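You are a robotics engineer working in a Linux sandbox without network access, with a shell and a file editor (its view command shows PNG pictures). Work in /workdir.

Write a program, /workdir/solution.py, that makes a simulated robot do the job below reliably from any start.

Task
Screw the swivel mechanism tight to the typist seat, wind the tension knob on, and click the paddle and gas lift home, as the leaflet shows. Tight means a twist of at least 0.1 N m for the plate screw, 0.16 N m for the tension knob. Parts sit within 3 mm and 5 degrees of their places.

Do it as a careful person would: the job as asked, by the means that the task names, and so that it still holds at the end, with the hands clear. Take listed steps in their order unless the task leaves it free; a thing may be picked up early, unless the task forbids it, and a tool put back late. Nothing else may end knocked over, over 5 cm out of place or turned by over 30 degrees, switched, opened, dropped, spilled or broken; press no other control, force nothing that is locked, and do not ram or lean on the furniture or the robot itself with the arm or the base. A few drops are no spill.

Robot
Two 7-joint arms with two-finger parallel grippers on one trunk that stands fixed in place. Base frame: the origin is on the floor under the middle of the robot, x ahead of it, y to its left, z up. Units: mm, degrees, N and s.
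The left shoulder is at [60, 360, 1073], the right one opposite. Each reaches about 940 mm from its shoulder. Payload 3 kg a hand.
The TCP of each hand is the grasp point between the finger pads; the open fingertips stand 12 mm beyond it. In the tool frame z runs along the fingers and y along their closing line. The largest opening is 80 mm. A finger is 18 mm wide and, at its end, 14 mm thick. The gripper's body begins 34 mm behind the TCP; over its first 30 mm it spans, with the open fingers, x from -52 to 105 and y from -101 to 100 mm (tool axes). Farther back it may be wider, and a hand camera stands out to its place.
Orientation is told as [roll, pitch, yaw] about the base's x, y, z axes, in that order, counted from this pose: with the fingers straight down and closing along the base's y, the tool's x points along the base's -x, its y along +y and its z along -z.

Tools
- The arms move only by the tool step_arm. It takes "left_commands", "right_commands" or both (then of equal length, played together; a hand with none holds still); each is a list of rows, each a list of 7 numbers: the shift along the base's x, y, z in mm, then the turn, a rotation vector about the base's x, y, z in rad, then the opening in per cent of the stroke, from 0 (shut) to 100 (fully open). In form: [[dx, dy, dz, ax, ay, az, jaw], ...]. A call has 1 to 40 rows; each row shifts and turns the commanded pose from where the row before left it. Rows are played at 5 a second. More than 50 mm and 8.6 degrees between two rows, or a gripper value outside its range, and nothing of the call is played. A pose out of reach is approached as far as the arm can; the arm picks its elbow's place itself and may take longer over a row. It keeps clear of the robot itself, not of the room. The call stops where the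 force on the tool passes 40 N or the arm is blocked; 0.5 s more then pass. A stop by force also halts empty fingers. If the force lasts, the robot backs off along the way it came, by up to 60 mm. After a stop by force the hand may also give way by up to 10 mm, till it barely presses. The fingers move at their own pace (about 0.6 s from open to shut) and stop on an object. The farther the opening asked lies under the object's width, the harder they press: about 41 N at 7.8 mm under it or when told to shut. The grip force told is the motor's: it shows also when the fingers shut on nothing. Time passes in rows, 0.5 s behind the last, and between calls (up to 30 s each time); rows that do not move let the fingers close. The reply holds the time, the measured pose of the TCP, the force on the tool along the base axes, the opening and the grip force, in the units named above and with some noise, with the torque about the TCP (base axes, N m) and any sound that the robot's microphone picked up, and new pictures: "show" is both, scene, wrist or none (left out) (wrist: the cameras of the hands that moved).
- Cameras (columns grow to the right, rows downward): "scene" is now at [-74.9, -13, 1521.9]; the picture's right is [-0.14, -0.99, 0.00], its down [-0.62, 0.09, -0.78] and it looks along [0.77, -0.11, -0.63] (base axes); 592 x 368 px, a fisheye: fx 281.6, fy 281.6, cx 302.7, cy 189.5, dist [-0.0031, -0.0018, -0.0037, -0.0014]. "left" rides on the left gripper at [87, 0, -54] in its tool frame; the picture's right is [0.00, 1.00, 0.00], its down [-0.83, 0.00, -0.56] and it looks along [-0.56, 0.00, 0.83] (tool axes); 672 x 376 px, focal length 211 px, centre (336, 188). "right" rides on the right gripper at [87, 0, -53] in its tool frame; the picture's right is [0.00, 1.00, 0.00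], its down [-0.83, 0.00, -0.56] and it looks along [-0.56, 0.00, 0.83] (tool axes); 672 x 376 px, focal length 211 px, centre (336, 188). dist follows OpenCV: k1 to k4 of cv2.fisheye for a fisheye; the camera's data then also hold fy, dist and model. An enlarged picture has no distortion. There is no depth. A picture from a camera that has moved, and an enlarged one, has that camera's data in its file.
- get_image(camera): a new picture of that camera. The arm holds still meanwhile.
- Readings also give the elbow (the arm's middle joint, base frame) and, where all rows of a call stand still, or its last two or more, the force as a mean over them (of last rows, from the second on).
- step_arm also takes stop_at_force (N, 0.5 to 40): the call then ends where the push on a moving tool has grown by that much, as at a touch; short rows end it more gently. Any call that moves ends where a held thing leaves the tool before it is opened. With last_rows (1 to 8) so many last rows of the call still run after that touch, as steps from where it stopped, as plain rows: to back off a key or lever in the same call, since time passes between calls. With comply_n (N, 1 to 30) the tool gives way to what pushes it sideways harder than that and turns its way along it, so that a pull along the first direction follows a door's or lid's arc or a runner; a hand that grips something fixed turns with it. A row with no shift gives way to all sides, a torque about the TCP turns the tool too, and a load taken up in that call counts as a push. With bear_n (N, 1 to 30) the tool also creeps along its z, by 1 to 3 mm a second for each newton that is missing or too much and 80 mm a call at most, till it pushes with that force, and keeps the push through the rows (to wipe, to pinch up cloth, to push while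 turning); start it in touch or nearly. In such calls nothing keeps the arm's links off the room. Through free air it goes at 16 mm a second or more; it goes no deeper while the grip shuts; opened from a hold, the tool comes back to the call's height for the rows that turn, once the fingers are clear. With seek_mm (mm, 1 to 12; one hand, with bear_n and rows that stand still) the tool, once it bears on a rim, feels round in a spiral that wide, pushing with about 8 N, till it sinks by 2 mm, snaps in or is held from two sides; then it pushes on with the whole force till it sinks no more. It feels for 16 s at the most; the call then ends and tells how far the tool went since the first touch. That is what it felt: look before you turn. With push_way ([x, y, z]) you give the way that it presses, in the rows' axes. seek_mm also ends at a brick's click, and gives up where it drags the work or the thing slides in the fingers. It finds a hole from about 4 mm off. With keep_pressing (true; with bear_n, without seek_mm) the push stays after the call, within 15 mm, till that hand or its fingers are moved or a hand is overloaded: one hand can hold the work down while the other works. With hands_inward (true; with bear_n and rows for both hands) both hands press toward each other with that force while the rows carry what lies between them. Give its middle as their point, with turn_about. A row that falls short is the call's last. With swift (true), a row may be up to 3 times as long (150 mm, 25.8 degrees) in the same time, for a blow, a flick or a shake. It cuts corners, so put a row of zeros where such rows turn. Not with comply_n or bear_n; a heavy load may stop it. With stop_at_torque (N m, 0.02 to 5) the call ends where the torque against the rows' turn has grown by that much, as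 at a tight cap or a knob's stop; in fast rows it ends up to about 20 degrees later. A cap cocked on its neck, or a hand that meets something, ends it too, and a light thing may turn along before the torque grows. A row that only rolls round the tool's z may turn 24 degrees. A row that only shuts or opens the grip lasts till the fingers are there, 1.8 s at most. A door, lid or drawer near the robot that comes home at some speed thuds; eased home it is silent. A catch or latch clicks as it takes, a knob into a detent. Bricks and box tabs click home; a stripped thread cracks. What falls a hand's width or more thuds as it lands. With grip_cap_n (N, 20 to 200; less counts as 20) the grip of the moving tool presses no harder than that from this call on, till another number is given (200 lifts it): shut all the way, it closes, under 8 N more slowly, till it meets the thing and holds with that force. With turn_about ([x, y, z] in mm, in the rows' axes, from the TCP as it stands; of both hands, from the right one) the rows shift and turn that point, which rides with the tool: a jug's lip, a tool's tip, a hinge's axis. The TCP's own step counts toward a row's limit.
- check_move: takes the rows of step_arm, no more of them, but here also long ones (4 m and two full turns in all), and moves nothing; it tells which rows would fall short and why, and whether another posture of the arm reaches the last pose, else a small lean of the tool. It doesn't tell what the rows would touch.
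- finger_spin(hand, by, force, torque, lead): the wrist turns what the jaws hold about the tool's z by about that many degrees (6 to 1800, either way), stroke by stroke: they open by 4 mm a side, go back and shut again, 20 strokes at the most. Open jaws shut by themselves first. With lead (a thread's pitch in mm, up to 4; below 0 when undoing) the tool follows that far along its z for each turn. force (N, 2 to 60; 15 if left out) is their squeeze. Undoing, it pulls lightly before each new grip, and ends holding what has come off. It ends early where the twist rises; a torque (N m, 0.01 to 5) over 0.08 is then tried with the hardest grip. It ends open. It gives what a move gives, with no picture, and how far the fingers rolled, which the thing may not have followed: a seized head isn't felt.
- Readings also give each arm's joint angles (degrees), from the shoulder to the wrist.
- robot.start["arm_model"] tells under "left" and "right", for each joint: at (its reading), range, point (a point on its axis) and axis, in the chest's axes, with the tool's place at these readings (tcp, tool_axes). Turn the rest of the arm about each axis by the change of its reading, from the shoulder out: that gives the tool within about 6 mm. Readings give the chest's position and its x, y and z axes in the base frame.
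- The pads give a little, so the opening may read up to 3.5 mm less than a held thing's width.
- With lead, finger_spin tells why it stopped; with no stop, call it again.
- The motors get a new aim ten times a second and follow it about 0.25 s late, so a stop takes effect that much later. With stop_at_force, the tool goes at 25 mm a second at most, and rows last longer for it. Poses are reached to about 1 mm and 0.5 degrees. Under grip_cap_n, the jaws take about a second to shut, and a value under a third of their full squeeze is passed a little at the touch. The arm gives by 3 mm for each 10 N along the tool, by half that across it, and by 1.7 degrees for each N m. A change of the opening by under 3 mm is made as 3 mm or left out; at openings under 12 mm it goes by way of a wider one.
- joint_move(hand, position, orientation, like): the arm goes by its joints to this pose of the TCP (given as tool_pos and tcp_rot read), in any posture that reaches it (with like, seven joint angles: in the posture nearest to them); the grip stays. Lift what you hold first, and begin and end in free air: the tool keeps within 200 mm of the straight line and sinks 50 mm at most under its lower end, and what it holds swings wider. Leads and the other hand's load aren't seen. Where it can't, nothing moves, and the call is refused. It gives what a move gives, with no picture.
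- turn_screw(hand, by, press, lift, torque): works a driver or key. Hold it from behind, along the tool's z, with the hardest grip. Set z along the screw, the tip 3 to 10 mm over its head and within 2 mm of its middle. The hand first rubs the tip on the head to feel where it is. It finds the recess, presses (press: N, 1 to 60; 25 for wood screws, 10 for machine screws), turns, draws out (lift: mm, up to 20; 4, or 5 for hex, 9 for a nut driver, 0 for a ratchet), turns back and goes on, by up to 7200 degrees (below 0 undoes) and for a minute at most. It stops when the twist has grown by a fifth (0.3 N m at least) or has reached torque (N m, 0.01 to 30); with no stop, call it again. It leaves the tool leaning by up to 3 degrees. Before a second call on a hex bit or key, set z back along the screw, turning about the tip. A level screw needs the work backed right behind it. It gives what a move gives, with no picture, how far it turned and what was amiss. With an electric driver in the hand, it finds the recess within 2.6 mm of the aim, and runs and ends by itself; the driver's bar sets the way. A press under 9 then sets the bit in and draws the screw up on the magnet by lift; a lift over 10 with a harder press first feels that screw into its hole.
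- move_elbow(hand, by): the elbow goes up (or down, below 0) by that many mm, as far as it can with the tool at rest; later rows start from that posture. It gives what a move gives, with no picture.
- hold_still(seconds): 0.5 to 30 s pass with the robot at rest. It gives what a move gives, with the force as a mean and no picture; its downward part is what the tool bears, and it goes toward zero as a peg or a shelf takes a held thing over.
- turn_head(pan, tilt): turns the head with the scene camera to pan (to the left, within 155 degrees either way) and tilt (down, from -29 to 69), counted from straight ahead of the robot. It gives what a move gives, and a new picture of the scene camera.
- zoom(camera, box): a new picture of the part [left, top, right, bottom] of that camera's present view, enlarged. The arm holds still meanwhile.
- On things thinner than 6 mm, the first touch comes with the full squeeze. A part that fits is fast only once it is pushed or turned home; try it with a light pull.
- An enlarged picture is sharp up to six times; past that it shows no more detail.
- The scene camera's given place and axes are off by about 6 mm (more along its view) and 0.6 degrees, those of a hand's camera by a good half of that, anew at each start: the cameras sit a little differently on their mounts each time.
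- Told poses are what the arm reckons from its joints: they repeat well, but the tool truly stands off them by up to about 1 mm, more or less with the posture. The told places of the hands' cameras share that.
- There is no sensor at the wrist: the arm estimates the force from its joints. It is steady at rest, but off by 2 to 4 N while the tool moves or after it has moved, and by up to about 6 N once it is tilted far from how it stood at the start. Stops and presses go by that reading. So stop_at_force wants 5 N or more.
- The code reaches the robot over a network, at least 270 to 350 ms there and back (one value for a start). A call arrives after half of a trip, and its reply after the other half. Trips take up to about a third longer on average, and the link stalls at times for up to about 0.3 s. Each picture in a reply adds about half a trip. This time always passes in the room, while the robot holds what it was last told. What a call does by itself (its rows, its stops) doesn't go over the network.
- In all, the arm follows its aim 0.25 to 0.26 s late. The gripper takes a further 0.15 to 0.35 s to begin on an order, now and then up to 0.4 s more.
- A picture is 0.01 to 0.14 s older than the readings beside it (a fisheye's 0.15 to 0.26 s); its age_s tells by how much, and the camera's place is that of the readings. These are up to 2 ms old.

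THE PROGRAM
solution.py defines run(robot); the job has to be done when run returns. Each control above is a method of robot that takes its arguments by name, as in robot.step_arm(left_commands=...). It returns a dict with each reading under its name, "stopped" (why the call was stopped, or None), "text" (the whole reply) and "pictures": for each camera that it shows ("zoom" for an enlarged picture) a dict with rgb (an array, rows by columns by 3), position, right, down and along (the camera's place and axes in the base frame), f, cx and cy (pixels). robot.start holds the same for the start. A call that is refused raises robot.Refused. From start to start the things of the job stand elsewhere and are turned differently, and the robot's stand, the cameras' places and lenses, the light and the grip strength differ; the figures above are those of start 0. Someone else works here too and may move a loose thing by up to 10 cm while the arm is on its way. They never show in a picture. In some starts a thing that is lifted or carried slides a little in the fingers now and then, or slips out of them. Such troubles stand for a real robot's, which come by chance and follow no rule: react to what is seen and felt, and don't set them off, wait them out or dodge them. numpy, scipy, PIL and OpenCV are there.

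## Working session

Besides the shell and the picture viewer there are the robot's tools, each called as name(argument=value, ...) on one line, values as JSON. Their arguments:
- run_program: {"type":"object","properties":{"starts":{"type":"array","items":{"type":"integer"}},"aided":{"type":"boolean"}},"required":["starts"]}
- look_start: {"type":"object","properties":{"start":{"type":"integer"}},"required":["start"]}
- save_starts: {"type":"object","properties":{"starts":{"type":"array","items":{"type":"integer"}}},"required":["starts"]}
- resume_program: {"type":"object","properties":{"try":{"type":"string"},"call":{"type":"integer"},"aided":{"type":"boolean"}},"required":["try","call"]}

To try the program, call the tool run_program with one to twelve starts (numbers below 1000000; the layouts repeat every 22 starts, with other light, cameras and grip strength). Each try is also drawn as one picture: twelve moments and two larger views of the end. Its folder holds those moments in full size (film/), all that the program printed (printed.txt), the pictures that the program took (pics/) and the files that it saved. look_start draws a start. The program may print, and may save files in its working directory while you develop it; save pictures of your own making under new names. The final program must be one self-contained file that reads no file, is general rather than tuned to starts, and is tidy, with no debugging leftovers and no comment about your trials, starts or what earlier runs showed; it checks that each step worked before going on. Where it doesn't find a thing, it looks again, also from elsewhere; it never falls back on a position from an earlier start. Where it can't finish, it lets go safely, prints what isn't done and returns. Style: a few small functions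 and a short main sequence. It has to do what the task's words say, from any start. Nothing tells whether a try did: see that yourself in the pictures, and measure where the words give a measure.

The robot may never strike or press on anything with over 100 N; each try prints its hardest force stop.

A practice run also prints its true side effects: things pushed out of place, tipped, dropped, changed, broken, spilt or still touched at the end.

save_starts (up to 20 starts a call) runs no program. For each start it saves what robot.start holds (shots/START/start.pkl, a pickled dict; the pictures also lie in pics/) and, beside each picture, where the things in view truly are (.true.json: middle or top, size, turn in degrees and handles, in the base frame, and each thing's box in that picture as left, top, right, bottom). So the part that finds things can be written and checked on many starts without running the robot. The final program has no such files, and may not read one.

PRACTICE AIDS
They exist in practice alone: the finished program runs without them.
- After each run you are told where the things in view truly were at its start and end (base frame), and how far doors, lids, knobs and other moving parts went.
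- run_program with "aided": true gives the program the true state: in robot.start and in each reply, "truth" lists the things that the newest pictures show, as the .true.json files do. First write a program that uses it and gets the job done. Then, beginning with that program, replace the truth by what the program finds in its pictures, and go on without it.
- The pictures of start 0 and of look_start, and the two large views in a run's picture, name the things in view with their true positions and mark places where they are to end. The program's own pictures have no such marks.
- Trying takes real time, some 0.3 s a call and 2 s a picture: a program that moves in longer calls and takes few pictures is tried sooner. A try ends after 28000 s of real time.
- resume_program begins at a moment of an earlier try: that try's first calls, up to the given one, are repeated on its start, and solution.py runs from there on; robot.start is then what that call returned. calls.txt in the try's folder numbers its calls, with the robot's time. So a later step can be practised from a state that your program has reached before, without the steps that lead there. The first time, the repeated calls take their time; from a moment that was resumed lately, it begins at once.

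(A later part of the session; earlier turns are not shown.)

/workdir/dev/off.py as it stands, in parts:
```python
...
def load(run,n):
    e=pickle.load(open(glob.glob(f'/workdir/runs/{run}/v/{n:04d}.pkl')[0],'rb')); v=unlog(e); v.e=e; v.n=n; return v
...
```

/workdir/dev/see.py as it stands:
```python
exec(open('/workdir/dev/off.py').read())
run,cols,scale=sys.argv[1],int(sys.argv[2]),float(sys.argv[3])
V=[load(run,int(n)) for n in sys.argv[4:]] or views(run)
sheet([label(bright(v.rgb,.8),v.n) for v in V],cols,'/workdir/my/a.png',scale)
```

```bash
cd /workdir; ls -la --time-style=full-iso runs/045_start1 runs/046_start11 runs/047_start0 | grep -E "printed|calls|solution|:$"; grep -v "bear g" runs/046_start11/printed.txt | cut -c1-170 | head -72
```

```text
runs/045_start1:
-rw-r--r--  1 agent agent    7267 1970-01-01 00:00:00.000000000 +0000 calls.txt
-rw-r--r--  1 agent agent    2807 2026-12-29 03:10:43.956667967 +0000 printed.txt
-rw-r--r--  1 agent agent   89337 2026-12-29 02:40:28.442225971 +0000 solution.py
runs/046_start11:
-rw-r--r--  1 agent agent   11593 1970-01-01 00:00:00.000000000 +0000 calls.txt
-rw-r--r--  1 agent agent    7302 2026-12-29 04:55:52.778531692 +0000 printed.txt
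-rw-r--r--  1 agent agent   89337 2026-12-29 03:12:21.762269721 +0000 solution.py
runs/047_start0:
-rw-r--r--  1 agent agent    5272 1970-01-01 00:00:00.000000000 +0000 calls.txt
-rw-r--r--  1 agent agent    1784 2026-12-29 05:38:00.686638315 +0000 printed.txt
-rw-r--r--  1 agent agent   89337 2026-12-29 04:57:44.350536398 +0000 solution.py
clock 1051.4
 inspect 411 mechanism True [658.5  26.3 795.1] y177.7 [([635.0, 28.0, 825.0], 178.0, 0)]
seat right [658.5  26.7 795.1] y178.0 [([658.0, 28.0, 767.0], 178.0, 0)]
driver [ 804.4 -263.8  740.1] [([805.0, -262.0, 899.0], -90.0, 0), ([806.0, -262.0, 795.0], None, None)]
   head 422 (array([ 0.5, -1.3,  0. ]), array([-5.5,  7.9]))
   feel drive # 425 True [0.3 0.4 7.6] [-1.1  1.6 -1.7]
      bear 9 [ 587.4  -29.4 1008.2] [-1.3  4.4  4.8] [0.25, -0.13, -0.13]
      bear 9 [ 587.3  -28.9 1007.3] [-1.2  3.4  5. ] [0.13, -0.14, -0.16]
      bear 9 [ 587.4  -29.1 1006.3] [-0.4  4.7  4.8] [0.1, -0.02, -0.04]
      bear 9 [ 586.8  -29.2 1005. ] [-0.9  4.2  3.9] [0.09, -0.15, -0.05]
      bear 9 [ 587.3  -29.2 1003.9] [-0.5  3.1  4.9] [0.15, -0.02, 0.3]
   #431 step_arm > heard: click
      bear 12 [ 587.2  -29.6 1003.8] [-0.4  3.4  8.7] [0.18, -0.01, 0.35]
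      bear 2 [ 587.   -29.5 1003.9] [ 0.   4.  -0.7] [0.18, -0.14, 0.23]
  driven # 433 True 1.5
   true [([585.0, -29.0, 793.0], 116.0, 0)] [([656.0, 27.0, 767.0], 178.0, 0)]
   head 438 (array([-3.2,  0.3, -0. ]), array([5.4, 0.8]))
   feel drive # 446 True [ 1.2 -0.5  9.6] [-1.   2.8 -1.8]
      bear 13 [ 603.    86.6 1008. ] [0.  2.8 8.5] [-0.24, -0.13, -0.04]
      bear 13 [ 603.    86.8 1004.9] [0.1 2.5 9.2] [-0.25, -0.11, -0.04]
   #449 step_arm > heard: click
      bear 13 [ 602.7   86.5 1003.7] [0.2 2.7 9.7] [-0.21, -0.16, 0.48]
      bear 2 [ 602.6   86.3 1003.7] [0.9 3.9 0.2] [-0.06, -0.25, 0.27]
  driven # 451 True 1.5
   true [([601.0, 86.0, 793.0], -24.0, 0)] [([655.0, 26.0, 767.0], 178.0, 0)]
   head 456 (array([ 0. , -0.6,  0.1]), array([-7.9,  5.8]))
   feel drive # 459 True [0.9 1.2 9.4] [-0.7  2.  -1.1]
      bear 17 [ 724.5  -34.1 1006.3] [-1.3  2.2 11.6] [-0.16, -0.2, -0.05]
   #461 step_arm > heard: click
      bear 17 [ 724.7  -34.  1003.6] [ 0.   2.6 12.8] [-0.25, 0.04, 0.34]
      bear 2 [ 724.7  -33.6 1003.6] [-1.   3.   0.3] [-0.29, -0.43, 0.08]
  driven # 463 True 1.5
   true [([721.0, -36.0, 793.0], 129.0, 0)] [([654.0, 25.0, 767.0], 178.0, 0)]
   head 468 (array([-0.2, -2.9,  0.1]), array([-10.7,   7.9]))
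   feel drive # 477 True [ 1.  -0.1  9.5] [-1.3  2.  -2.4]
      bear 9 [ 713.3   79.6 1008.6] [-1.2  2.6  5.5] [0.05, -0.04, 0.1]
      bear 9 [ 713.2   79.6 1006.7] [-1.2  2.7  4.7] [0.07, -0.07, 0.1]
      bear 12 [ 713.6   79.4 1003.6] [-1.3  4.1  6.7] [0.21, -0.28, 0.03]
   #481 step_arm > heard: click
      bear 12 [ 713.3   79.7 1003.5] [-0.8  3.1  8.6] [-0.07, -0.09, 0.45]
      bear 2 [ 713.6   79.3 1003.5] [-0.4  3.8 -2.6] [0.07, -0.2, 0.33]
  driven # 483 True 1.5
   true [([714.0, 79.0, 793.0], -8.0, 0)] [([654.0, 24.0, 767.0], 177.0, 0)]
   feel mate # 491 True [ 0.5  0.6 58.1] [ 0.4  2.4 -1.8]
   #492 step_arm > the right tool went since the first touch: [-0.3, 2.2, 0.0]
      bear 8 [ 804.8 -260.4  950.7] [-0.9 -0.1  5.1] [-0.3, -0.03, 0.12]
      bear 2 [ 804.9 -260.1  950.7] [-1.2  0.  -1.9] [-0.57, -0.15, 0.07]
  mate driver # 493 [ -0.2   3.1 -65.4]
[([805.0, -261.0, 899.0], -90.0, 1), ([806.0, -262.0, 795.0], None, None)]
driver [ 804.4 -263.8  740.1] [([805.0, -261.0, 899.0], -90.0, 1), ([806.0, -262.0, 795.0], None, None)]
   head 507 (array([-0.8, -0.1, -0. ]), array([-3.1,  6.7]))
   feel drive # 513 True [-0.  -0.4  8.6] [-1.9  2.8 -1.9]
      bear 9 [ 581.8  -31.5 1006.3] [-0.3  3.9  6.3] [-0.38, -0.08, -0.04]
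      bear 9 [ 582.4  -31.5 1006.4] [-0.3  3.5  5.8] [-0.37, -0.17, -0.11]
      bear 12 [ 581.9  -31.9 1006.4] [-0.8  3.9  7.8] [-0.31, -0.08, -0.12]
      bear 12 [ 581.9  -31.7 1006.4] [-0.1  2.5  9.7] [-0.23, -0.19, -0.11]
      bear 15 [ 581.9  -31.8 1006.4] [-0.4  2.  12.1] [-0.22, -0.14, -0.1]
      bear 15 [ 582.2  -32.  1006.4] [-0.1  2.2 11.2] [-0.26, -0.18, -0.09]
      bear 18 [ 582.7  -31.9 1006.4] [-0.6  0.9 16.3] [-0.29, 0.0, 0.0]
      bear 18 [ 582.7  -32.  1006.4] [ 1.   0.6 15.2] [-0.25, -0.13, 0.02]
      bear 2 [ 581.6  -31.1 1006.3] [-1.2  0.9  0.4] [-0.13, 0.01, 0.05]
  driven # 523 False 1.5
   feel mate # 533 True [ 0.9 -0.1  4.5] [ 0.3  1.2 -0.5]
  mate driver # 533 [  0.9  -0.1 -65.5]
[([805.0, -263.0, 899.0], -90.0, 0), ([806.0, -263.0, 795.0], None, None)]
driver [ 804.4 -263.8  740.1] [([805.0, -263.0, 899.0], -90.0, 0), ([806.0, -263.0, 795.0], None, None)]
   head 547 (array([ 0.3, -0.7, -0. ]), array([-6.3, 10. ]))
   feel drive # 552 True [ 0.6 -0.3  9. ] [-1.3  0.7 -1.8]
      bear 9 [ 582.3  -32.3 1006.7] [-0.3  1.6  6.4] [-0.08, 0.03, 0.11]
      bear 9 [ 582.2  -31.9 1006.7] [-1.1  1.3  5.4] [-0.12, 0.02, 0.06]
      bear 12 [ 582.3  -31.7 1006.7] [-1.2  0.6  9. ] [-0.14, 0.12, 0.0]
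      bear 12 [ 582.4  -31.7 1006.7] [-0.9  0.8  9. ] [-0.14, 0.12, 0.0]
```

```bash
cd /workdir; python3 - <<'E'
import pickle,glob,numpy as np
for d in sorted(glob.glob('runs/044_start*')):
    row=[]
    for c in ('survey','lay_screws','place_mechanism','set_screws','drive_screws','wind_knob','fit_paddle'):
        f=glob.glob(f'{d}/ck_{c}.pkl')
        if f:
            r=pickle.load(open(f[0],'rb'))['readings']
            row.append(c[:4]+' '+'/'.join(','.join(str(int(r[s+'_joint angles'][i])) for i in (0,1,2)) for s in('left','right')))
    print(d[14:],' | '.join(row))
E
ls runs/047_start0 runs/047_start0/v; python3 dev/see.py 047_start0 2 0.9
```

```text
0 surv -13,-47,-2/15,23,12 | lay_ -13,-47,-2/2,14,12 | plac -10,50,46/26,-57,-30 | set_ -68,-61,35/4,70,58 | driv -68,-60,34/-33,55,56 | wind -75,-65,37/-26,42,60 | fit_ -60,-57,30/-31,36,49
1 surv 4,-49,-16/1,25,6 | lay_ 4,-49,-15/46,28,-19 | plac 33,30,-12/25,-56,-30
10 surv -8,-47,-6/15,31,6 | lay_ -8,-47,-6/35,60,7 | plac 41,41,-38/5,-49,-16 | set_ 6,57,27/5,-49,-16
11 surv 0,-48,-13/11,41,11 | lay_ -25,-47,6/-1,50,57 | plac 25,61,23/-138,65,141 | set_ -102,-27,137/-54,-54,26
2 surv 3,-49,-14/2,33,11 | lay_ 24,-56,-29/87,43,-44 | plac -1,31,21/118,57,-148 | set_ -19,42,46/46,-69,-40
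4 surv 3,-49,-15/-4,29,11
5 surv 2,-49,-14/-12,20,6 | lay_ 2,-49,-14/-15,47,64 | plac -6,32,28/-138,65,141 | set_ -113,-38,138/-136,66,141 | driv -139,65,141/-131,-46,125 | wind -91,-57,107/-53,-53,26 | fit_ -59,-56,29/-107,-42,123
6 surv -5,-48,-9/30,37,18 | lay_ -5,-48,-8/23,45,30 | plac -21,31,35/-35,-49,13 | set_ 9,60,24/-34,-49,13
7 surv 10,-51,-20/10,21,20 | lay_ 10,-51,-20/-42,79,85
8 surv 1,-49,-13/-5,29,14
9 surv 2,-49,-15/11,14,3 | lay_ 2,-49,-15/44,52,-12 | plac -24,33,54/30,-58,-32 | set_ -28,42,62/29,-58,-32 | driv -136,67,141/29,34,-16 | wind -108,-63,108/14,-51,-23
runs/047_start0:
calls.txt
film
film.png
pics
printed.txt
solution.py
v

runs/047_start0/v:
0241.pkl
0243.pkl
0256.pkl
0259.pkl
```

View /workdir/runs/047_start0/film.png

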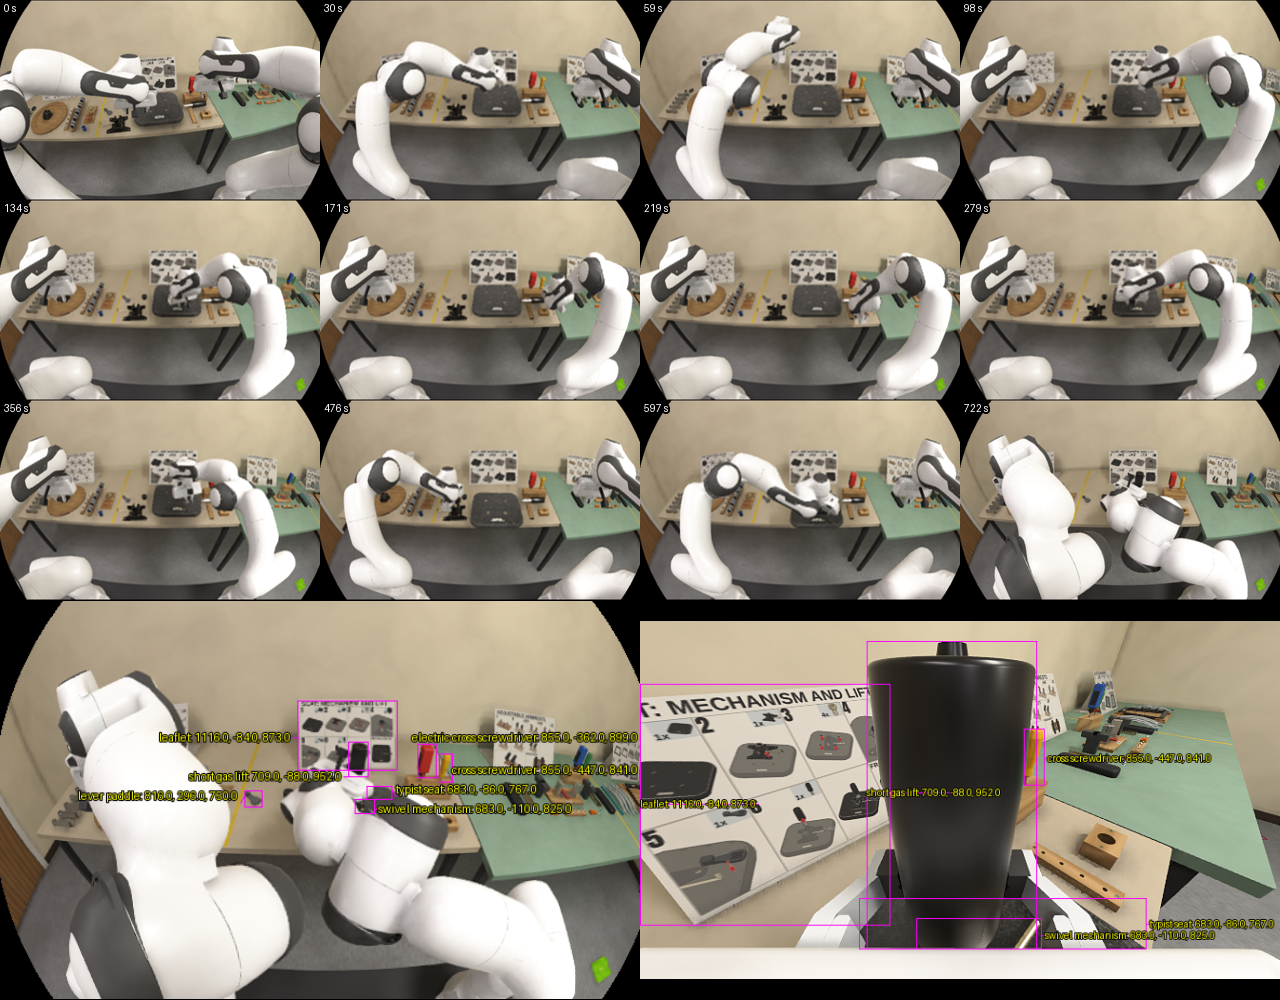

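```bash
cd /workdir && wc -l src/*.py && cat src/a_head.py src/b_parts.py src/c_view.py
```

```text
  105 src/a_head.py
   43 src/b_parts.py
  205 src/c_view.py
  167 src/d_arm.py
  159 src/e_scene.py
  233 src/f_find.py
  237 src/g_handle.py
  138 src/h_steps.py
  228 src/i_assemble.py
   94 src/j_finish.py
   57 src/k_main.py
 1666 total
"""Assemble the typist seat as the leaflet shows: mechanism, four screws, knob, paddle, gas lift.

Lengths are in mm, angles in degrees and forces in N. A pose is a 4 x 4 matrix in the base frame.
"""
from collections import namedtuple
from itertools import chain, islice, product

import cv2
import numpy as np
from scipy.optimize import least_squares
from scipy.spatial.transform import Rotation


class Trouble(Exception):
    """A step did not come out as it should."""


# ---------------------------------------------------------------- geometry

UP = np.array([0, 0, 1.0])


def shift(x=0.0, y=0.0, z=0.0):
    pose = np.eye(4)
    pose[:3, 3] = x, y, z
    return pose


def turn(axes, *angles):
    pose = np.eye(4)
    pose[:3, :3] = Rotation.from_euler(axes, angles if len(angles) > 1 else angles[0], degrees=True).as_matrix()
    return pose


def level(x, y, z, yaw=0.0):
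    return shift(x, y, z) @ turn('z', yaw)


def nudge(x):
    """The pose of a shift x[:3] and a rotation vector x[3:]."""
    pose = shift(*x[:3])
    pose[:3, :3] = Rotation.from_rotvec(x[3:], degrees=True).as_matrix()
    return pose


def apply(pose, points):
    return np.asarray(points, float) @ pose[:3, :3].T + pose[:3, 3]


def at(pose):
    return pose[:3, 3].copy()


def inverse(pose):
    return np.linalg.inv(pose)


def length(vector):
    return np.linalg.norm(vector, axis=-1)


def apart(first, second, points):
    """How far the points move at the most from one pose to the other."""
    return length(apply(first, points) - apply(second, points)).max()


def bearing(vector):
    return np.degrees(np.arctan2(vector[1], vector[0]))


def yaw_of(pose):
    return bearing(pose[:3, 0])


def wrap(angle):
    return (angle + 180) % 360 - 180


def spun(pose, yaw):
    """The pose, turned about the upright through its origin."""
    return level(*at(pose), yaw) @ shift(*-at(pose)) @ pose


def hand_at(point, yaw, lean=0.0, roll=0.0):
    """The tool over a point, its camera toward yaw; it leans to the camera's side and rolls to a finger's."""
    return level(*point, yaw) @ turn('YX', lean, roll + 180)


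def ring(radius, z, x=0.0, y=0.0, count=32):
    angle = np.linspace(0, 2 * np.pi, count, endpoint=False)
    return np.c_[x + radius * np.cos(angle), y + radius * np.sin(angle), np.full(count, z)]


def lathe(*profile, x=0.0, y=0.0):
    return np.vstack([ring(radius, z, x, y) for radius, z in profile])


def prism(half_outline, bottom, top):
    """A convex piece whose outline is mirrored about the y axis."""
    return np.array([(side * x, y, z) for x, y in half_outline for side in (1, -1) for z in (bottom, top)], float)


def box(xs, ys, zs):
    return np.array([(x, y, z) for x in xs for y in ys for z in zs], float)



# ---------------------------------------------------------------- the parts, each in its own frame

# pieces: convex point sets that make up its outline; rests: the ways it lies on a level;
# grain: its finest detail; sure: the share of its outline that a picture has to show
Part = namedtuple('Part', 'name pieces rests grain sure')

# The hands keep MARGIN from all things; the tops of the bench and the seat are drawn that much too low.
BENCH_HEIGHT, SEAT_HEIGHT, PLATE, MARGIN = 740.0, 55.0, 3.0, 2.0
SEAT = box((-175, 175), (-162, 162), (-SEAT_HEIGHT, -MARGIN))
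HOLES = np.array([[-56, -58, 0], [56, -58, 0], [70, 58, 0], [-70, 58, 0]], float)
STUD, SOCKET, TAB = np.array([0, -42, 59.0]), np.array([0, 27, 60.0]), np.array([124.8, -1.9, 43.0])
SCREW_TIP, DRIVER_TIP, LIFT_TIP = np.array([0, 0, -14.7]), np.array([0, 0, -220.0]), np.array([0, 0, -116.0])

MECHANISM = Part('mechanism', [prism([(84, 74), (84, 44), (46, 26)], 0, PLATE), prism([(46, 26), (46, -29)], 0, PLATE),
                               prism([(46, -29), (70, -45), (70, -74)], 0, PLATE), prism([(24, 58), (24, -62)], 3, 28),
                               lathe((18.5, 28), (18.5, 60), y=27), box((25, 130), (-5.5, 1.5), (16, 18))],
                 [shift()], 2.0, 0.5)
SCREW = Part('screw', [lathe((5.25, -2), (5.25, 2), (3.9, 3.1)), lathe((2.1, -14.7), (2.9, -13.7), (2.9, -2))],
             [shift(z=5.2) @ turn('y', 78)], 0.4, 0.62)
KNOB = Part('knob', [lathe((19.7, 0), (20.7, 3), (20.7, 23), (19, 27))], [shift()], 1.2, 0.82)
PADDLE = Part('paddle', [prism([(8.7, -10), (8.7, 10)], 0, 20), prism([(8.1, 10), (10.9, 28)], 0, 9),
                         prism([(10.9, 28), (18.7, 44), (21.1, 56), (18.3, 67), (8, 72)], 0, 9)],
              [shift()], 1.2, 0.78)
LIFT = Part('gas lift', [lathe((12, -116), (13.3, -113), (14, -85), (14, -40)), lathe((25, -40), (25, 40), (23, 73))],
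            [shift(z=25) @ turn('y', 90), shift(z=116), shift(z=79) @ turn('y', 180)], 2.0, 0.5)
DRIVER = Part('driver', [box((-21, 21), (-21, 21), (-134, 0)), box((-38, 28), (-6, 6), (-126, -110)),
                         lathe((0.7, -220), (3, -215), (3, -134))], [shift(z=226)], 1.2, 0.5)
BIT = Part('bit', [lathe((0.7, 0), (3, 5), (3, 16))], [], 0.2, 0.42)
KNOB_TRAVEL = 11.5
TAB_END = Part('tab', [box((-3.9, 3.9), (-1, 1), (0,))], [], 0.12, 0.5)
HEAD_TOP, HEAD_RING, RECESS, HEAD_OVER_PLATE, HEAD_SEATED = np.array([0, 0, 3.1]), 4.4, 1.5, 6.0, 1.5

# What is fixed to the bench, counted from the point of the bench under the electric driver.
BENCH = box((-289, 235), (-194, 790), (-40, 0))
FIXTURES = {'bench': box((-289, 600), (-600, 1200), (-40, -MARGIN)), 'rack': box((-34, 34), (-138, 52), (0, 72)),
            'hand driver': box((-18, 18), (-103, -67), (72, 196)),
            'strip': box((-244, -94), (13, 43), (0, 16)), 'block': box((-216, -162), (-109, -35), (0, 34)),
            'leaflet': box((235, 400), (-100, 700), (0, 290)), 'other work': box((-289, 400), (790, 1200), (0, 80))}
SAFE_ON_BENCH = 85.0
LIFT_STAND, RACK_HOLE = np.array([-189, -72, 34.0]), np.array([0, 0, 72.0])
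UPRIGHTS = [lathe((12, 28), (12, 58), y=STUD[1]), box((120, 130), (-4, 0), (16, 43))]

# ---------------------------------------------------------------- pictures

class View:
    """A picture without distortion, with the place of its camera."""

    def __init__(self, picture, mount=np.eye(4)):
        self.rgb = picture['rgb'].astype(np.float32)
        self.f, self.centre = picture['f'], np.array([picture['cx'], picture['cy']])
        self.told = shift(*picture['position'])
        self.told[:3, :3] = Rotation.from_matrix(np.c_[picture['right'], picture['down'], picture['along']]).as_matrix()
        self.pose = self.told @ mount

    def project(self, points):
        seen = (np.asarray(points, float) - at(self.pose)) @ self.pose[:3, :3]
        return self.centre + self.f * seen[..., :2] / np.maximum(seen[..., 2:], 1)

    def cast(self, points, z):
        """Where the lines of sight through the points meet the level z."""
        rays = np.asarray(points, float) - at(self.pose)
        return at(self.pose) + rays * (z - self.pose[2, 3]) / rays[..., 2:]

    def read(self, pixels, image):
        pixels = (pixels - 0.5).astype(np.float32)
        return cv2.remap(image, pixels[..., 0], pixels[..., 1], cv2.INTER_LINEAR, borderValue=(np.nan,) * 3)

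    def plan(self, image, centre, half, step):
        """The image as seen from straight above on the level of centre, and the place of each of its pixels."""
        xs, ys = (np.arange(-h, h + step / 2, step) for h in np.broadcast_to(half, 2))
        grid = centre + np.stack(np.meshgrid(xs, ys, [0], indexing='ij'), -1)[:, :, 0]
        pixel = length(centre - at(self.pose)) / self.f
        return self.read(self.project(grid), blur(image, 0.4 * step / pixel)), grid

    def light(self):
        return np.log(self.rgb.mean(2) + 8)

    def warmth(self):
        """High on brass and wood, middling on the bench, low on black and grey; shadows change it little."""
        logs = np.log(blur(self.rgb, 0.7) + 8)
        return (logs[..., 0] + logs[..., 1]) / 2 - logs[..., 2]

    def shade(self):
        """High on black and grey things, also where they gleam; low on the bench, also in shadow."""
        return -self.light() - 3 * self.warmth()

    def colours(self):
        """Brightness and two hues, scaled so that their edges count alike."""
        logs = np.log(self.rgb + 12)
        return logs @ np.array([[1 / 3, 1.5, 2], [1 / 3, 1.5, -2], [1 / 3, -3, 0]], np.float32)

    def red(self):
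        hue = self.colours()[..., 2]
        return (hue - np.median(hue) > 1.5).astype(np.uint8)

    def gleam(self):
        return (self.rgb.mean(2) / 255) ** 2

    def gold(self):
        return self.rgb[..., 0] * 1.5 - self.rgb[..., 2]


def blur(image, sigma):
    return cv2.GaussianBlur(image, (0, 0), max(sigma, 0.1))


def contrast(image, inside, outside):
    """At each pixel, the mean under one mask less the mean under another."""
    kernel = (inside / inside.sum() - outside / outside.sum()).astype(np.float32)
    return cv2.filter2D(np.nan_to_num(image, nan=np.nanmedian(image)), -1, kernel)


def round_spots(image, step, inside, outside):
    """The contrast between two bands of radii."""
    size = int(outside[1] / step) + 1
    radius = np.hypot(*np.mgrid[-size:size + 1, -size:size + 1]) * step
    return contrast(image, *((radius >= low) & (radius <= high) for low, high in (inside, outside)))


def match_pattern(spots, grid, pattern, yaws):
    """The level pose at which the weakest spot under the pattern is strongest, and that strength."""
    step, best = grid[1, 0, 0] - grid[0, 0, 0], (None, -np.inf)
    for yaw in yaws:
        moves = [np.array([[1, 0, -y], [0, 1, -x]]) for x, y, _ in apply(turn('z', yaw), pattern) / step]
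        weakest = np.min([cv2.warpAffine(spots, move, spots.shape[::-1]) for move in moves], 0)
        if weakest.max() > best[1]:
            best = level(*grid.reshape(-1, 3)[weakest.argmax()], yaw), weakest.max()
    return best


def fit_circle(view, image, centre, radius, window):
    """The centre of a level disc that is brighter in the image than its surround, or None."""
    centre, spokes, wanted = np.array(centre, float), ring(1, 0, count=48), radius
    for reach in (window, window / 2, window / 3):
        radii = radius + np.arange(-reach, reach, 0.05)
        profiles = view.read(view.project(centre + spokes[:, None] * radii[:, None]), image)
        if np.isnan(profiles).any():
            return None
        fall = -np.gradient(cv2.GaussianBlur(profiles, (0, 0), 5, sigmaY=0.01), axis=1)
        edge, terms = radii[fall.argmax(1)], np.c_[spokes[:, :2], np.ones(len(spokes))]
        fit = least_squares(lambda x: terms @ x - edge, [0, 0, radius], loss='cauchy', f_scale=reach / 6)
        centre[:2], radius = centre[:2] + fit.x[:2], fit.x[2]
    return centre if np.median(abs(fit.fun)) < 0.3 and abs(radius - wanted) < 0.9 else None


def fit_level(pattern, points):
    """The level pose that lays the pattern on the points."""
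    cross = (points - points.mean(0)).T @ (pattern - pattern.mean(0))
    spin = turn('z', bearing([cross[0, 0] + cross[1, 1], cross[1, 0] - cross[0, 1]]))
    return shift(*points.mean(0) - apply(spin, pattern.mean(0))) @ spin


def hull(points):
    return cv2.convexHull(points.astype(np.float32), returnPoints=False)[:, 0]


def silhouette(view, pieces, pose, middle, step, size):
    """The part's mask in a plan around middle."""
    mask = np.zeros((2 * size + 1,) * 2, np.float32)
    for piece in pieces:
        flat = (view.cast(apply(pose, piece), middle[2]) - middle)[:, 1::-1] / step + size
        cv2.fillConvexPoly(mask, np.round(flat[hull(flat)] * 16).astype(np.int32), 1, shift=4)
    return mask


def edge_field(image, sigma):
    """Edge directions as complex numbers of twice their angle, whichever side is the brighter."""
    down, across = np.gradient(blur(image, sigma).reshape(*image.shape[:2], -1), axis=(0, 1))
    return np.nan_to_num(((down + 1j * across) ** 2).sum(2))


def match_shape(view, part, poses, reach):
    """Scores and poses, the best first, that fit the edges in the view; the poses given slide on their level."""
    points, step = np.vstack(part.pieces), part.grain
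    placed = apply(poses[0], points)
    middle = np.array([*at(poses[0])[:2], placed[hull(view.project(placed)), 2].mean()])
    size = int(max(length(view.cast(apply(pose, points), middle[2]) - middle).max() for pose in poses) / step) + 5
    image, grid = view.plan(view.colours(), middle, reach + min(size, 200) * step, step)
    field = edge_field(image, 1.2)
    if size > 200 or not field.any():
        return []
    field /= abs(field) + 4 * np.median(abs(field[field != 0])) + 1e-4
    scores = []
    for pose in poses:
        kernel = edge_field(silhouette(view, part.pieces, pose, middle, step, size), 1.2)
        scores.append(sum(cv2.filter2D(take(field), -1, take(kernel), borderType=cv2.BORDER_CONSTANT)
                          for take in (np.real, np.imag)) / abs(kernel).sum())
    best, which = np.max(scores, 0), np.argmax(scores, 0)
    peaks = (best == cv2.dilate(best, np.ones((15, 15)))) & (abs(grid - middle).max(2) <= reach) & (best > 0.2)
    return sorted(((score, shift(*spot - middle) @ poses[k]) for score, spot, k in
                   zip(best[peaks], grid[peaks], which[peaks])), key=lambda match: -match[0])


def shape_in(view, part, pose, reach):
    """Where the part is seen, near a pose and on its level; or None."""
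    found = match_shape(view, part, [pose], reach)
    return at(found[0][1]) if found and found[0][0] > part.sure else None


def circle(radius, sure=0.5):
    return Part('circle', [ring(radius, 0)], [], 0.07 * radius ** 0.5, sure)


def outline(view, pieces, pose, spacing):
    """Points of the part that lie on its outline in the view, and the outward normals there."""
    flats = [view.project(apply(pose, piece)) for piece in pieces]
    hulls = [flat[hull(flat)].astype(np.float32) for flat in flats]
    points, normals = [], []
    for piece, flat, own in zip(pieces, flats, hulls):
        order = hull(flat)
        order = np.r_[order, order[0]]
        run = np.r_[0, np.cumsum(length(np.diff(flat[order], axis=0)))]
        for s in np.arange(spacing / 2, run[-1], spacing):
            k = np.searchsorted(run, s) - 1
            share, (a, b) = (s - run[k]) / (run[k + 1] - run[k]), order[k:k + 2]
            edge = flat[b] - flat[a]
            normal = np.array([edge[1], -edge[0]]) / length(edge)
            probe = tuple(map(float, flat[a] + share * edge + 1.5 * normal))
            if all(cv2.pointPolygonTest(other, probe, False) < 0 for other in hulls):
                points.append(piece[a] + share * (piece[b] - piece[a]))
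                normals.append(normal)
    return np.array(points), np.array(normals)


def edges_near(view, pieces, pose, window, bright):
    """Outline points of the part, their normals, how far along these the view has an edge, and its weight."""
    scale = view.f / length(at(pose) - at(view.pose))
    points, normals = outline(view, pieces, pose, 4)
    pixels, steps = view.project(apply(pose, points)), np.linspace(-window, window, 41) * scale
    image = blur(view.gleam() if bright else view.colours(), window * scale / 8)
    slope = np.nan_to_num(np.gradient(view.read(pixels[:, None] + normals[:, None] * steps[:, None], image), axis=1))
    fall = -slope if bright else length(slope)
    weights = np.sqrt(np.clip(fall.max(1) / max(np.percentile(fall.max(1), 60), 1e-9), 0, 1)) / scale
    return points, normals, (pixels * normals).sum(1) + steps[fall.argmax(1)], weights


def fit_outline(view, pieces, place, stiffness, windows, bright=False):
    """The pose place(x) that fits the edges in the view best; the stiffness holds each part of x near zero."""
    x = np.zeros(len(stiffness))
    for window in windows:
        points, normals, found, weights = edges_near(view, pieces, place(x), window, bright)

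        def misses(x):
            return np.r_[((view.project(apply(place(x), points)) * normals).sum(1) - found) * weights, x * stiffness]
        x = least_squares(misses, x, loss='cauchy', f_scale=window / 5).x
    return place(x)
```

```bash
cd /workdir && cat src/d_arm.py src/e_scene.py
```

```text
# ---------------------------------------------------------------- the arms

CAMERA = np.array([[0, -0.829, -0.559, 87], [1, 0, 0, 0], [0, -0.559, 0.829, -54], [0, 0, 0, 1]])
STROKE, FINGERTIP, LONGEST_STRETCH = 80.0, 12.5, 708.0
HAND = np.vstack([box((-18, 0, 18), np.linspace(-94, 94, 15), (-34,)), box((-20, 20), (-102, 102), (-45, -75, -105)),
                  box((-20, 20), (-60, -30, 30, 60), (-65, -100)), box((-52, -36), (-17, 0, 17), (-45, -63, -82)),
                  [(x, y, z) for x, z in ((95, -48), (73, -61), (107, -68), (84, -81), (55, -80)) for y in (-13, 0, 13)],
                  box((35, 62), (-80,), (-106, -145)), box((80,), (-50,), (-106, -145)),
                  *(ring(radius, z, count=12) for radius, z in ((45, -112), (46, -140), (55, -170), (62, -210), (62, -260)))])


def fingers(opening):
    inner = opening / 2
    return np.vstack([box((-9, 0, 9), (-inner - thickness, -inner, inner, inner + thickness), (z,))
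                      for z, thickness in ((FINGERTIP, 14), (3, 14), (-6, 16), (-20, 26))])


class Arm:
    """One arm with its gripper and its camera."""

    def __init__(self, robot, side, readings, sounds):
        self.robot, self.side, self.readings, self.sounds = robot, side, readings, sounds
        self.sign = 1 if side == 'left' else -1
        self.shoulder = np.add(readings['chest position'], readings['arm_model'][side]['point'][0])
        self.mount, self.bench = np.eye(4), BENCH_HEIGHT
        self.opening, self.aim = min(self.width, STROKE), self.pose
        self.home, self.load, self.held = hand_at((350, 450 * self.sign, 1150), 180), None, None

    @property
    def pose(self):
        return shift(*self.readings[self.side + '_tool_pos']) @ turn('xyz', *self.readings[self.side + '_tcp_rot']) \
            @ turn('y', 180)

    @property
    def width(self):
        return self.readings[self.side + '_gripper_width']

    @property
    def force(self):
        return np.array(self.readings[self.side + '_contact_force'])

    def call(self, control, **arguments):
        reply = getattr(self.robot, control)(**arguments)
        self.readings.update(reply)
        self.sounds += [line for line in reply['text'].splitlines() if line.startswith('heard')]
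        return reply

    def use(self, control, **arguments):
        """A control that moves this hand by itself."""
        reply = self.call(control, hand=self.side, **arguments)
        self.aim = self.pose
        return reply

    def outward(self, point):
        return bearing(point - self.shoulder)

    def wrist(self, pose):
        """Where the wrist lies when it is turned toward the shoulder."""
        flange = apply(pose, [0, 0, -207])
        aside = np.cross(pose[:3, 2], np.cross(self.shoulder - flange, pose[:3, 2]))
        return flange + 88 * aside / length(aside)

    def overreach(self, pose):
        return length(self.wrist(pose) - self.shoulder) - LONGEST_STRETCH

    def split(self, pose):
        """The tool's lean as a rotation vector, and its yaw from the middle of the last joint's range."""
        axis = np.cross([0, 0, -1], pose[:3, 2])
        lean = axis / max(length(axis), 1e-9) * np.degrees(np.arctan2(length(axis), -pose[2, 2]))
        return lean, wrap(yaw_of(nudge(np.r_[0, 0, 0, -lean]) @ pose) - self.outward(at(pose)) - 135 * self.sign)

    def reaches(self, pose):
        """A hand that is nearly level has to point away from the shoulder, or the forearm would lie low."""
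        level_inward = pose[2, 2] > -0.6 and abs(wrap(bearing(pose[:3, 2]) - self.outward(at(pose)))) > 70
        return self.overreach(pose) <= 0 and abs(self.split(pose)[1]) <= 150 and not level_inward

    def path(self, start, end, step=40.0, rows=1):
        """Poses along a straight move, one for each row; the hand turns the way that its last joint allows."""
        (lean0, yaw0), (lean1, yaw1) = self.split(start), self.split(end)
        yaw0, yaw1 = (yaw + self.outward(at(pose)) + 135 * self.sign for yaw, pose in ((yaw0, start), (yaw1, end)))
        if abs(wrap(yaw1 - yaw0)) < 15:
            yaw1 = yaw0 + wrap(yaw1 - yaw0)
        angle = abs(yaw1 - yaw0) + length(lean1 - lean0)
        count = int(np.ceil(max(length(at(end) - at(start)) / step, angle / min(8, step), rows)))
        return [nudge(np.r_[at(start) + s * (at(end) - at(start)), lean0 + s * (lean1 - lean0)])
                @ hand_at((0, 0, 0), yaw0 + s * (yaw1 - yaw0)) for s in np.arange(1, count + 1) / count]

    def drawn_in(self, pose):
        """The pose, moved toward the shoulder as far as the arm's length demands."""
        inward = (self.shoulder - self.wrist(pose)) * [1, 1, 0]
        return shift(*inward / length(inward) * 1.1 * max(self.overreach(pose), 0)) @ pose

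    def commands(self, poses):
        poses = [self.aim] + list(poses)
        return {self.side + '_commands': [
            [*map(float, at(b) - at(a)), *map(float, Rotation.from_matrix(b[:3, :3] @ a[:3, :3].T).as_rotvec()),
             float(self.opening / STROKE * 100)] for a, b in zip(poses, poses[1:])]}

    def can_follow(self, poses):
        """Whether the joints allow all of these poses, one after the other."""
        some = poses[::-1][::len(poses) // 40 + 1][::-1]
        return 'every row is in reach' in self.robot.check_move(**self.commands(some))['text']

    def arrived(self, goal, reply):
        """Keep track of the commanded pose; after a stop or a push it is the measured one."""
        near = not reply['stopped'] and length(at(self.pose) - at(goal)) < 1.2
        self.aim = shift(*0.25 * (at(self.pose) - at(goal))) @ goal if near else self.pose

    def play(self, poses, **options):
        for first in range(0, len(poses), 40):
            part = poses[first:first + 40]
            reply = self.call('step_arm', **self.commands(part), **options)
            self.arrived(part[-1], reply)
            if reply['stopped']:
                break
        return reply

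    def follow(self, poses):
        stopped = self.play(poses)['stopped']
        if not stopped and length(at(self.pose) - at(poses[-1])) > 3:
            stopped = self.play(self.path(self.aim, poses[-1], 8))['stopped']
        if stopped or length(at(self.pose) - at(poses[-1])) > 8:
            raise Trouble(f'the {self.side} hand did not get where it should: {stopped or "out of reach"}')

    def move(self, *goals, step=40.0):
        self.follow([pose for a, b in zip((self.aim,) + goals, goals) for pose in self.path(a, b, step)])

    def settle(self, goal, tip=(0, 0, 0)):
        """Come down on a pose until the readings show that a point in the tool's frame is over its place."""
        for _ in range(8):
            aim = shift(*(goal - self.pose)[:3, :3] @ tip) @ goal
            self.move(shift(z=2) @ aim, aim, step=3)
            if length((apply(self.pose, tip) - apply(goal, tip))[:2]) <= 0.35:
                break

    def feel(self, goal, force=6, step=1.0):
        """Move slowly; tells whether something was touched on the way."""
        stopped = self.play(self.path(self.aim, goal, step), stop_at_force=force)['stopped']
        if stopped and 'force' not in stopped:
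            raise Trouble(f'the {self.side} hand was stopped: {stopped}')
        return bool(stopped)

    def bear(self, force, rows=8, **options):
        """Push straight down with a force, for so many rows."""
        reply = self.play([self.aim] * rows, bear_n=force, push_way=[0, 0, -1], **options)
        self.aim = self.pose
        return reply

    def ease(self):
        """Take a push off again."""
        self.bear(2)

    def grip(self, opening):
        self.opening = opening
        self.play([self.aim] * 4)
        return self.width

    def shoot(self, point, half):
        """An enlarged picture that shows so many mm to each side of a point."""
        seen = apply(inverse(self.pose @ CAMERA @ self.mount), point)
        size = np.array([336.0, 188.0])
        reach = size * np.clip(211 * half / max(seen[2], 1) / size[1], 1 / 6, 1)
        middle = np.clip(size + 211 * seen[:2] / max(seen[2], 1), reach, 2 * size - reach)
        reply = self.robot.zoom(camera=self.side, box=[*map(float, middle - reach), *map(float, middle + reach)])
        return View(reply['pictures']['zoom'], self.mount)


# ---------------------------------------------------------------- the workplace, and moving about in it

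def solid(pose, points, rounding=0.0):
    """The box around some points, with its upright edges rounded."""
    half = np.ptp(points, axis=0) / 2
    return inverse(pose @ shift(*points.min(0) + half)), half, min(rounding, *half[:2])


def gap(solids, points):
    """How far each point is from the nearest solid."""
    inward, half, rounding = (np.array(each)[:, None] for each in zip(*solids))
    beyond = abs(np.atleast_2d(points) @ inward[:, 0, :3, :3].transpose(0, 2, 1) + inward[..., :3, 3]) - half
    flat = beyond[..., :2] + rounding[..., None]
    return np.maximum(length(np.maximum(flat, 0)) + np.minimum(flat.max(-1), 0) - rounding, beyond[..., 2]).min(0)


class Thing:
    """A part, where it was last seen or put, whether it is in its place, and whether it is fast there."""

    def __init__(self, part):
        self.part, self.pose, self.fitted, self.fast = part, None, False, False

    def solids(self):
        pieces = self.part.pieces + (UPRIGHTS if self.part is MECHANISM else [])
        return [solid(self.pose, piece, 99 * (len(piece) > 30)) for piece in pieces]


class Scene:
    """The two arms and all that is known of the things around them."""

    def __init__(self, robot):
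        readings = dict(robot.start)
        self.robot, self.seat, self.station, self.hold, self.sounds = robot, None, None, None, []
        self.arms = self.left, self.right = [Arm(robot, side, readings, self.sounds) for side in ('left', 'right')]
        self.mechanism, self.knob, self.paddle, self.lift, self.driver = map(
            Thing, (MECHANISM, KNOB, PADDLE, LIFT, DRIVER))
        self.screws = [Thing(SCREW) for _ in HOLES]
        self.retrying, self.chance = False, np.random.default_rng(0)

    def whim(self):
        """A small cost by chance, so that a step that is begun anew tries other grips and other views."""
        return self.chance.uniform(0, 7) * self.retrying

    def heard(self, *words):
        return any(word in sound for word in words for sound in self.sounds)

    def things(self):
        loads = [arm.load for arm in self.arms]
        return [thing for thing in (self.mechanism, self.knob, self.paddle, self.lift, self.driver, *self.screws)
                if thing.pose is not None and thing not in loads]

    def loose(self):
        """The larger parts that still lie on the bench."""
        return [thing for thing in self.things()
                if thing.part in (MECHANISM, KNOB, PADDLE, LIFT) and self.inside(at(thing.pose))[0] < 0]

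    def solids(self, *but):
        solids = [solid(self.station, points) for name, points in FIXTURES.items() if name not in but]
        solids += [] if 'seat' in but else [solid(self.seat, SEAT, 60)]
        return solids + [each for thing in self.things() if thing not in but for each in thing.solids()]

    def nearer(self, point):
        return self.left if point[1] > 0 else self.right

    def other(self, arm):
        return self.right if arm is self.left else self.left

    def inside(self, point):
        """How far a point is inside the outline of the seat, and inside that of the bench."""
        return [-gap([solid(pose, np.r_[outline + [0, 0, 2000], outline - [0, 0, 2000]], rounding)], [*point[:2], 0])[0]
                for pose, outline, rounding in ((self.seat, SEAT, 60), (self.station, BENCH, 0))]

    def move_seat(self, pose):
        """Note a new pose of the seat; what lies on it has gone along."""
        for thing in self.things():
            if self.inside(at(thing.pose))[0] > 0:
                thing.pose = pose @ inverse(self.seat) @ thing.pose
        self.seat = pose

    def squared_seat(self):
        """The seat's pose, turned by quarters so that its x points away from the robot, and its half sizes."""
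        quarters = round(yaw_of(self.seat) / 90)
        return self.seat @ turn('z', -90 * quarters), np.roll(SEAT.max(0)[:2], quarters)

    def floor(self, arm, point):
        """The point of the bench, or of the seat's top, under a point."""
        return np.array([*point[:2], arm.bench + SEAT_HEIGHT * (self.inside(point)[0] > 0)])


def room(solids, arm, pose, opening=None):
    """The least gap between the solids and the hand with its load, if it stood at the pose."""
    points = [HAND, fingers(arm.opening if opening is None else opening)]
    points += [apply(arm.held, piece) for piece in arm.load.part.pieces] if arm.load else []
    return min(gap(solids, apply(pose, np.vstack(points))).min(), gap(solids, arm.wrist(pose))[0] - 70)


def backed(pose, distance=45):
    return pose @ shift(z=-distance)


def free(solids, arm, pose, opening=None):
    """Whether the hand can come down behind the pose and go into it along its fingers."""
    poses = chain((backed(pose, distance) for distance in (0, 15, 30, 45)),
                  (arm.drawn_in(shift(z=rise) @ backed(pose)) for rise in (25, 60, 120)))
    return arm.reaches(pose) and all(room(solids, arm, each, opening) > MARGIN for each in poses)


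def way(scene, arm, start, goal):
    """Poses that go up, across and down to the goal, no higher than the things in between demand."""
    solids = scene.solids()
    for height in max(start[2, 3], goal[2, 3]) + np.arange(0, 420, 15):
        first, last = (shift(z=height - pose[2, 3]) @ pose for pose in (start, goal))
        across = [arm.drawn_in(pose) for pose in [first] + arm.path(first, last, 25)]
        if all(room(solids, arm, pose) > 15 for pose in across):
            return arm.path(start, across[0]) + across[1:] + arm.path(across[-1], goal)
    raise Trouble(f'no free way for the {arm.side} hand')


def cross(scene, arm, goal):
    arm.follow(way(scene, arm, arm.aim, goal))


def park(scene, arm):
    if length(at(arm.aim) - at(arm.home)) > 20:
        cross(scene, arm, arm.home)


def travel(scene, arm, goal):
    """Take the other hand out of the way, and go to the goal."""
    park(scene, scene.other(arm))
    cross(scene, arm, goal)


def can_visit(scene, arm, *poses):
    """Whether the arm's joints allow it to come behind each pose in turn, and to go into it."""
    park(scene, scene.other(arm))
    route = [arm.aim]
    for pose in poses:
        route += way(scene, arm, route[-1], backed(pose)) + [pose, backed(pose)]
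    return arm.can_follow(route[1:])


def look(scene, arm, point, half, slant=0.0, side=0.0):
    """A picture of so many mm around a point, from above or at a slant from one side."""
    solids, options, wanted = scene.solids(), [], apply(turn('yz', slant, side), [0, 0, 1])
    for yaw, lean, off, farther in product(range(0, 360, 30), range(-45, 46, 15), (-16, -8, 0), (0, 60, 150)):
        camera = hand_at((0, 0, 0), yaw, lean) @ CAMERA
        back = -(camera @ turn('x', -off))[:3, 2]
        pose = hand_at(point + (130 + 1.3 * half + farther) * back - at(camera), yaw, lean)
        turning = abs(wrap(yaw - yaw_of(arm.aim)))
        cost = 60 * length(back - wanted) + 0.03 * turning + 0.1 * abs(lean) + 0.2 * farther
        options.append((cost + scene.whim(), pose))
    for _, pose in sorted(options, key=lambda option: option[0]):
        if arm.reaches(pose) and all(room(solids, arm, shift(z=rise) @ pose) > 15 for rise in (0, 40, 80, 130)):
            travel(scene, arm, pose)
            return arm.shoot(point, half)
    raise Trouble(f'the {arm.side} hand finds no place to look from')
```

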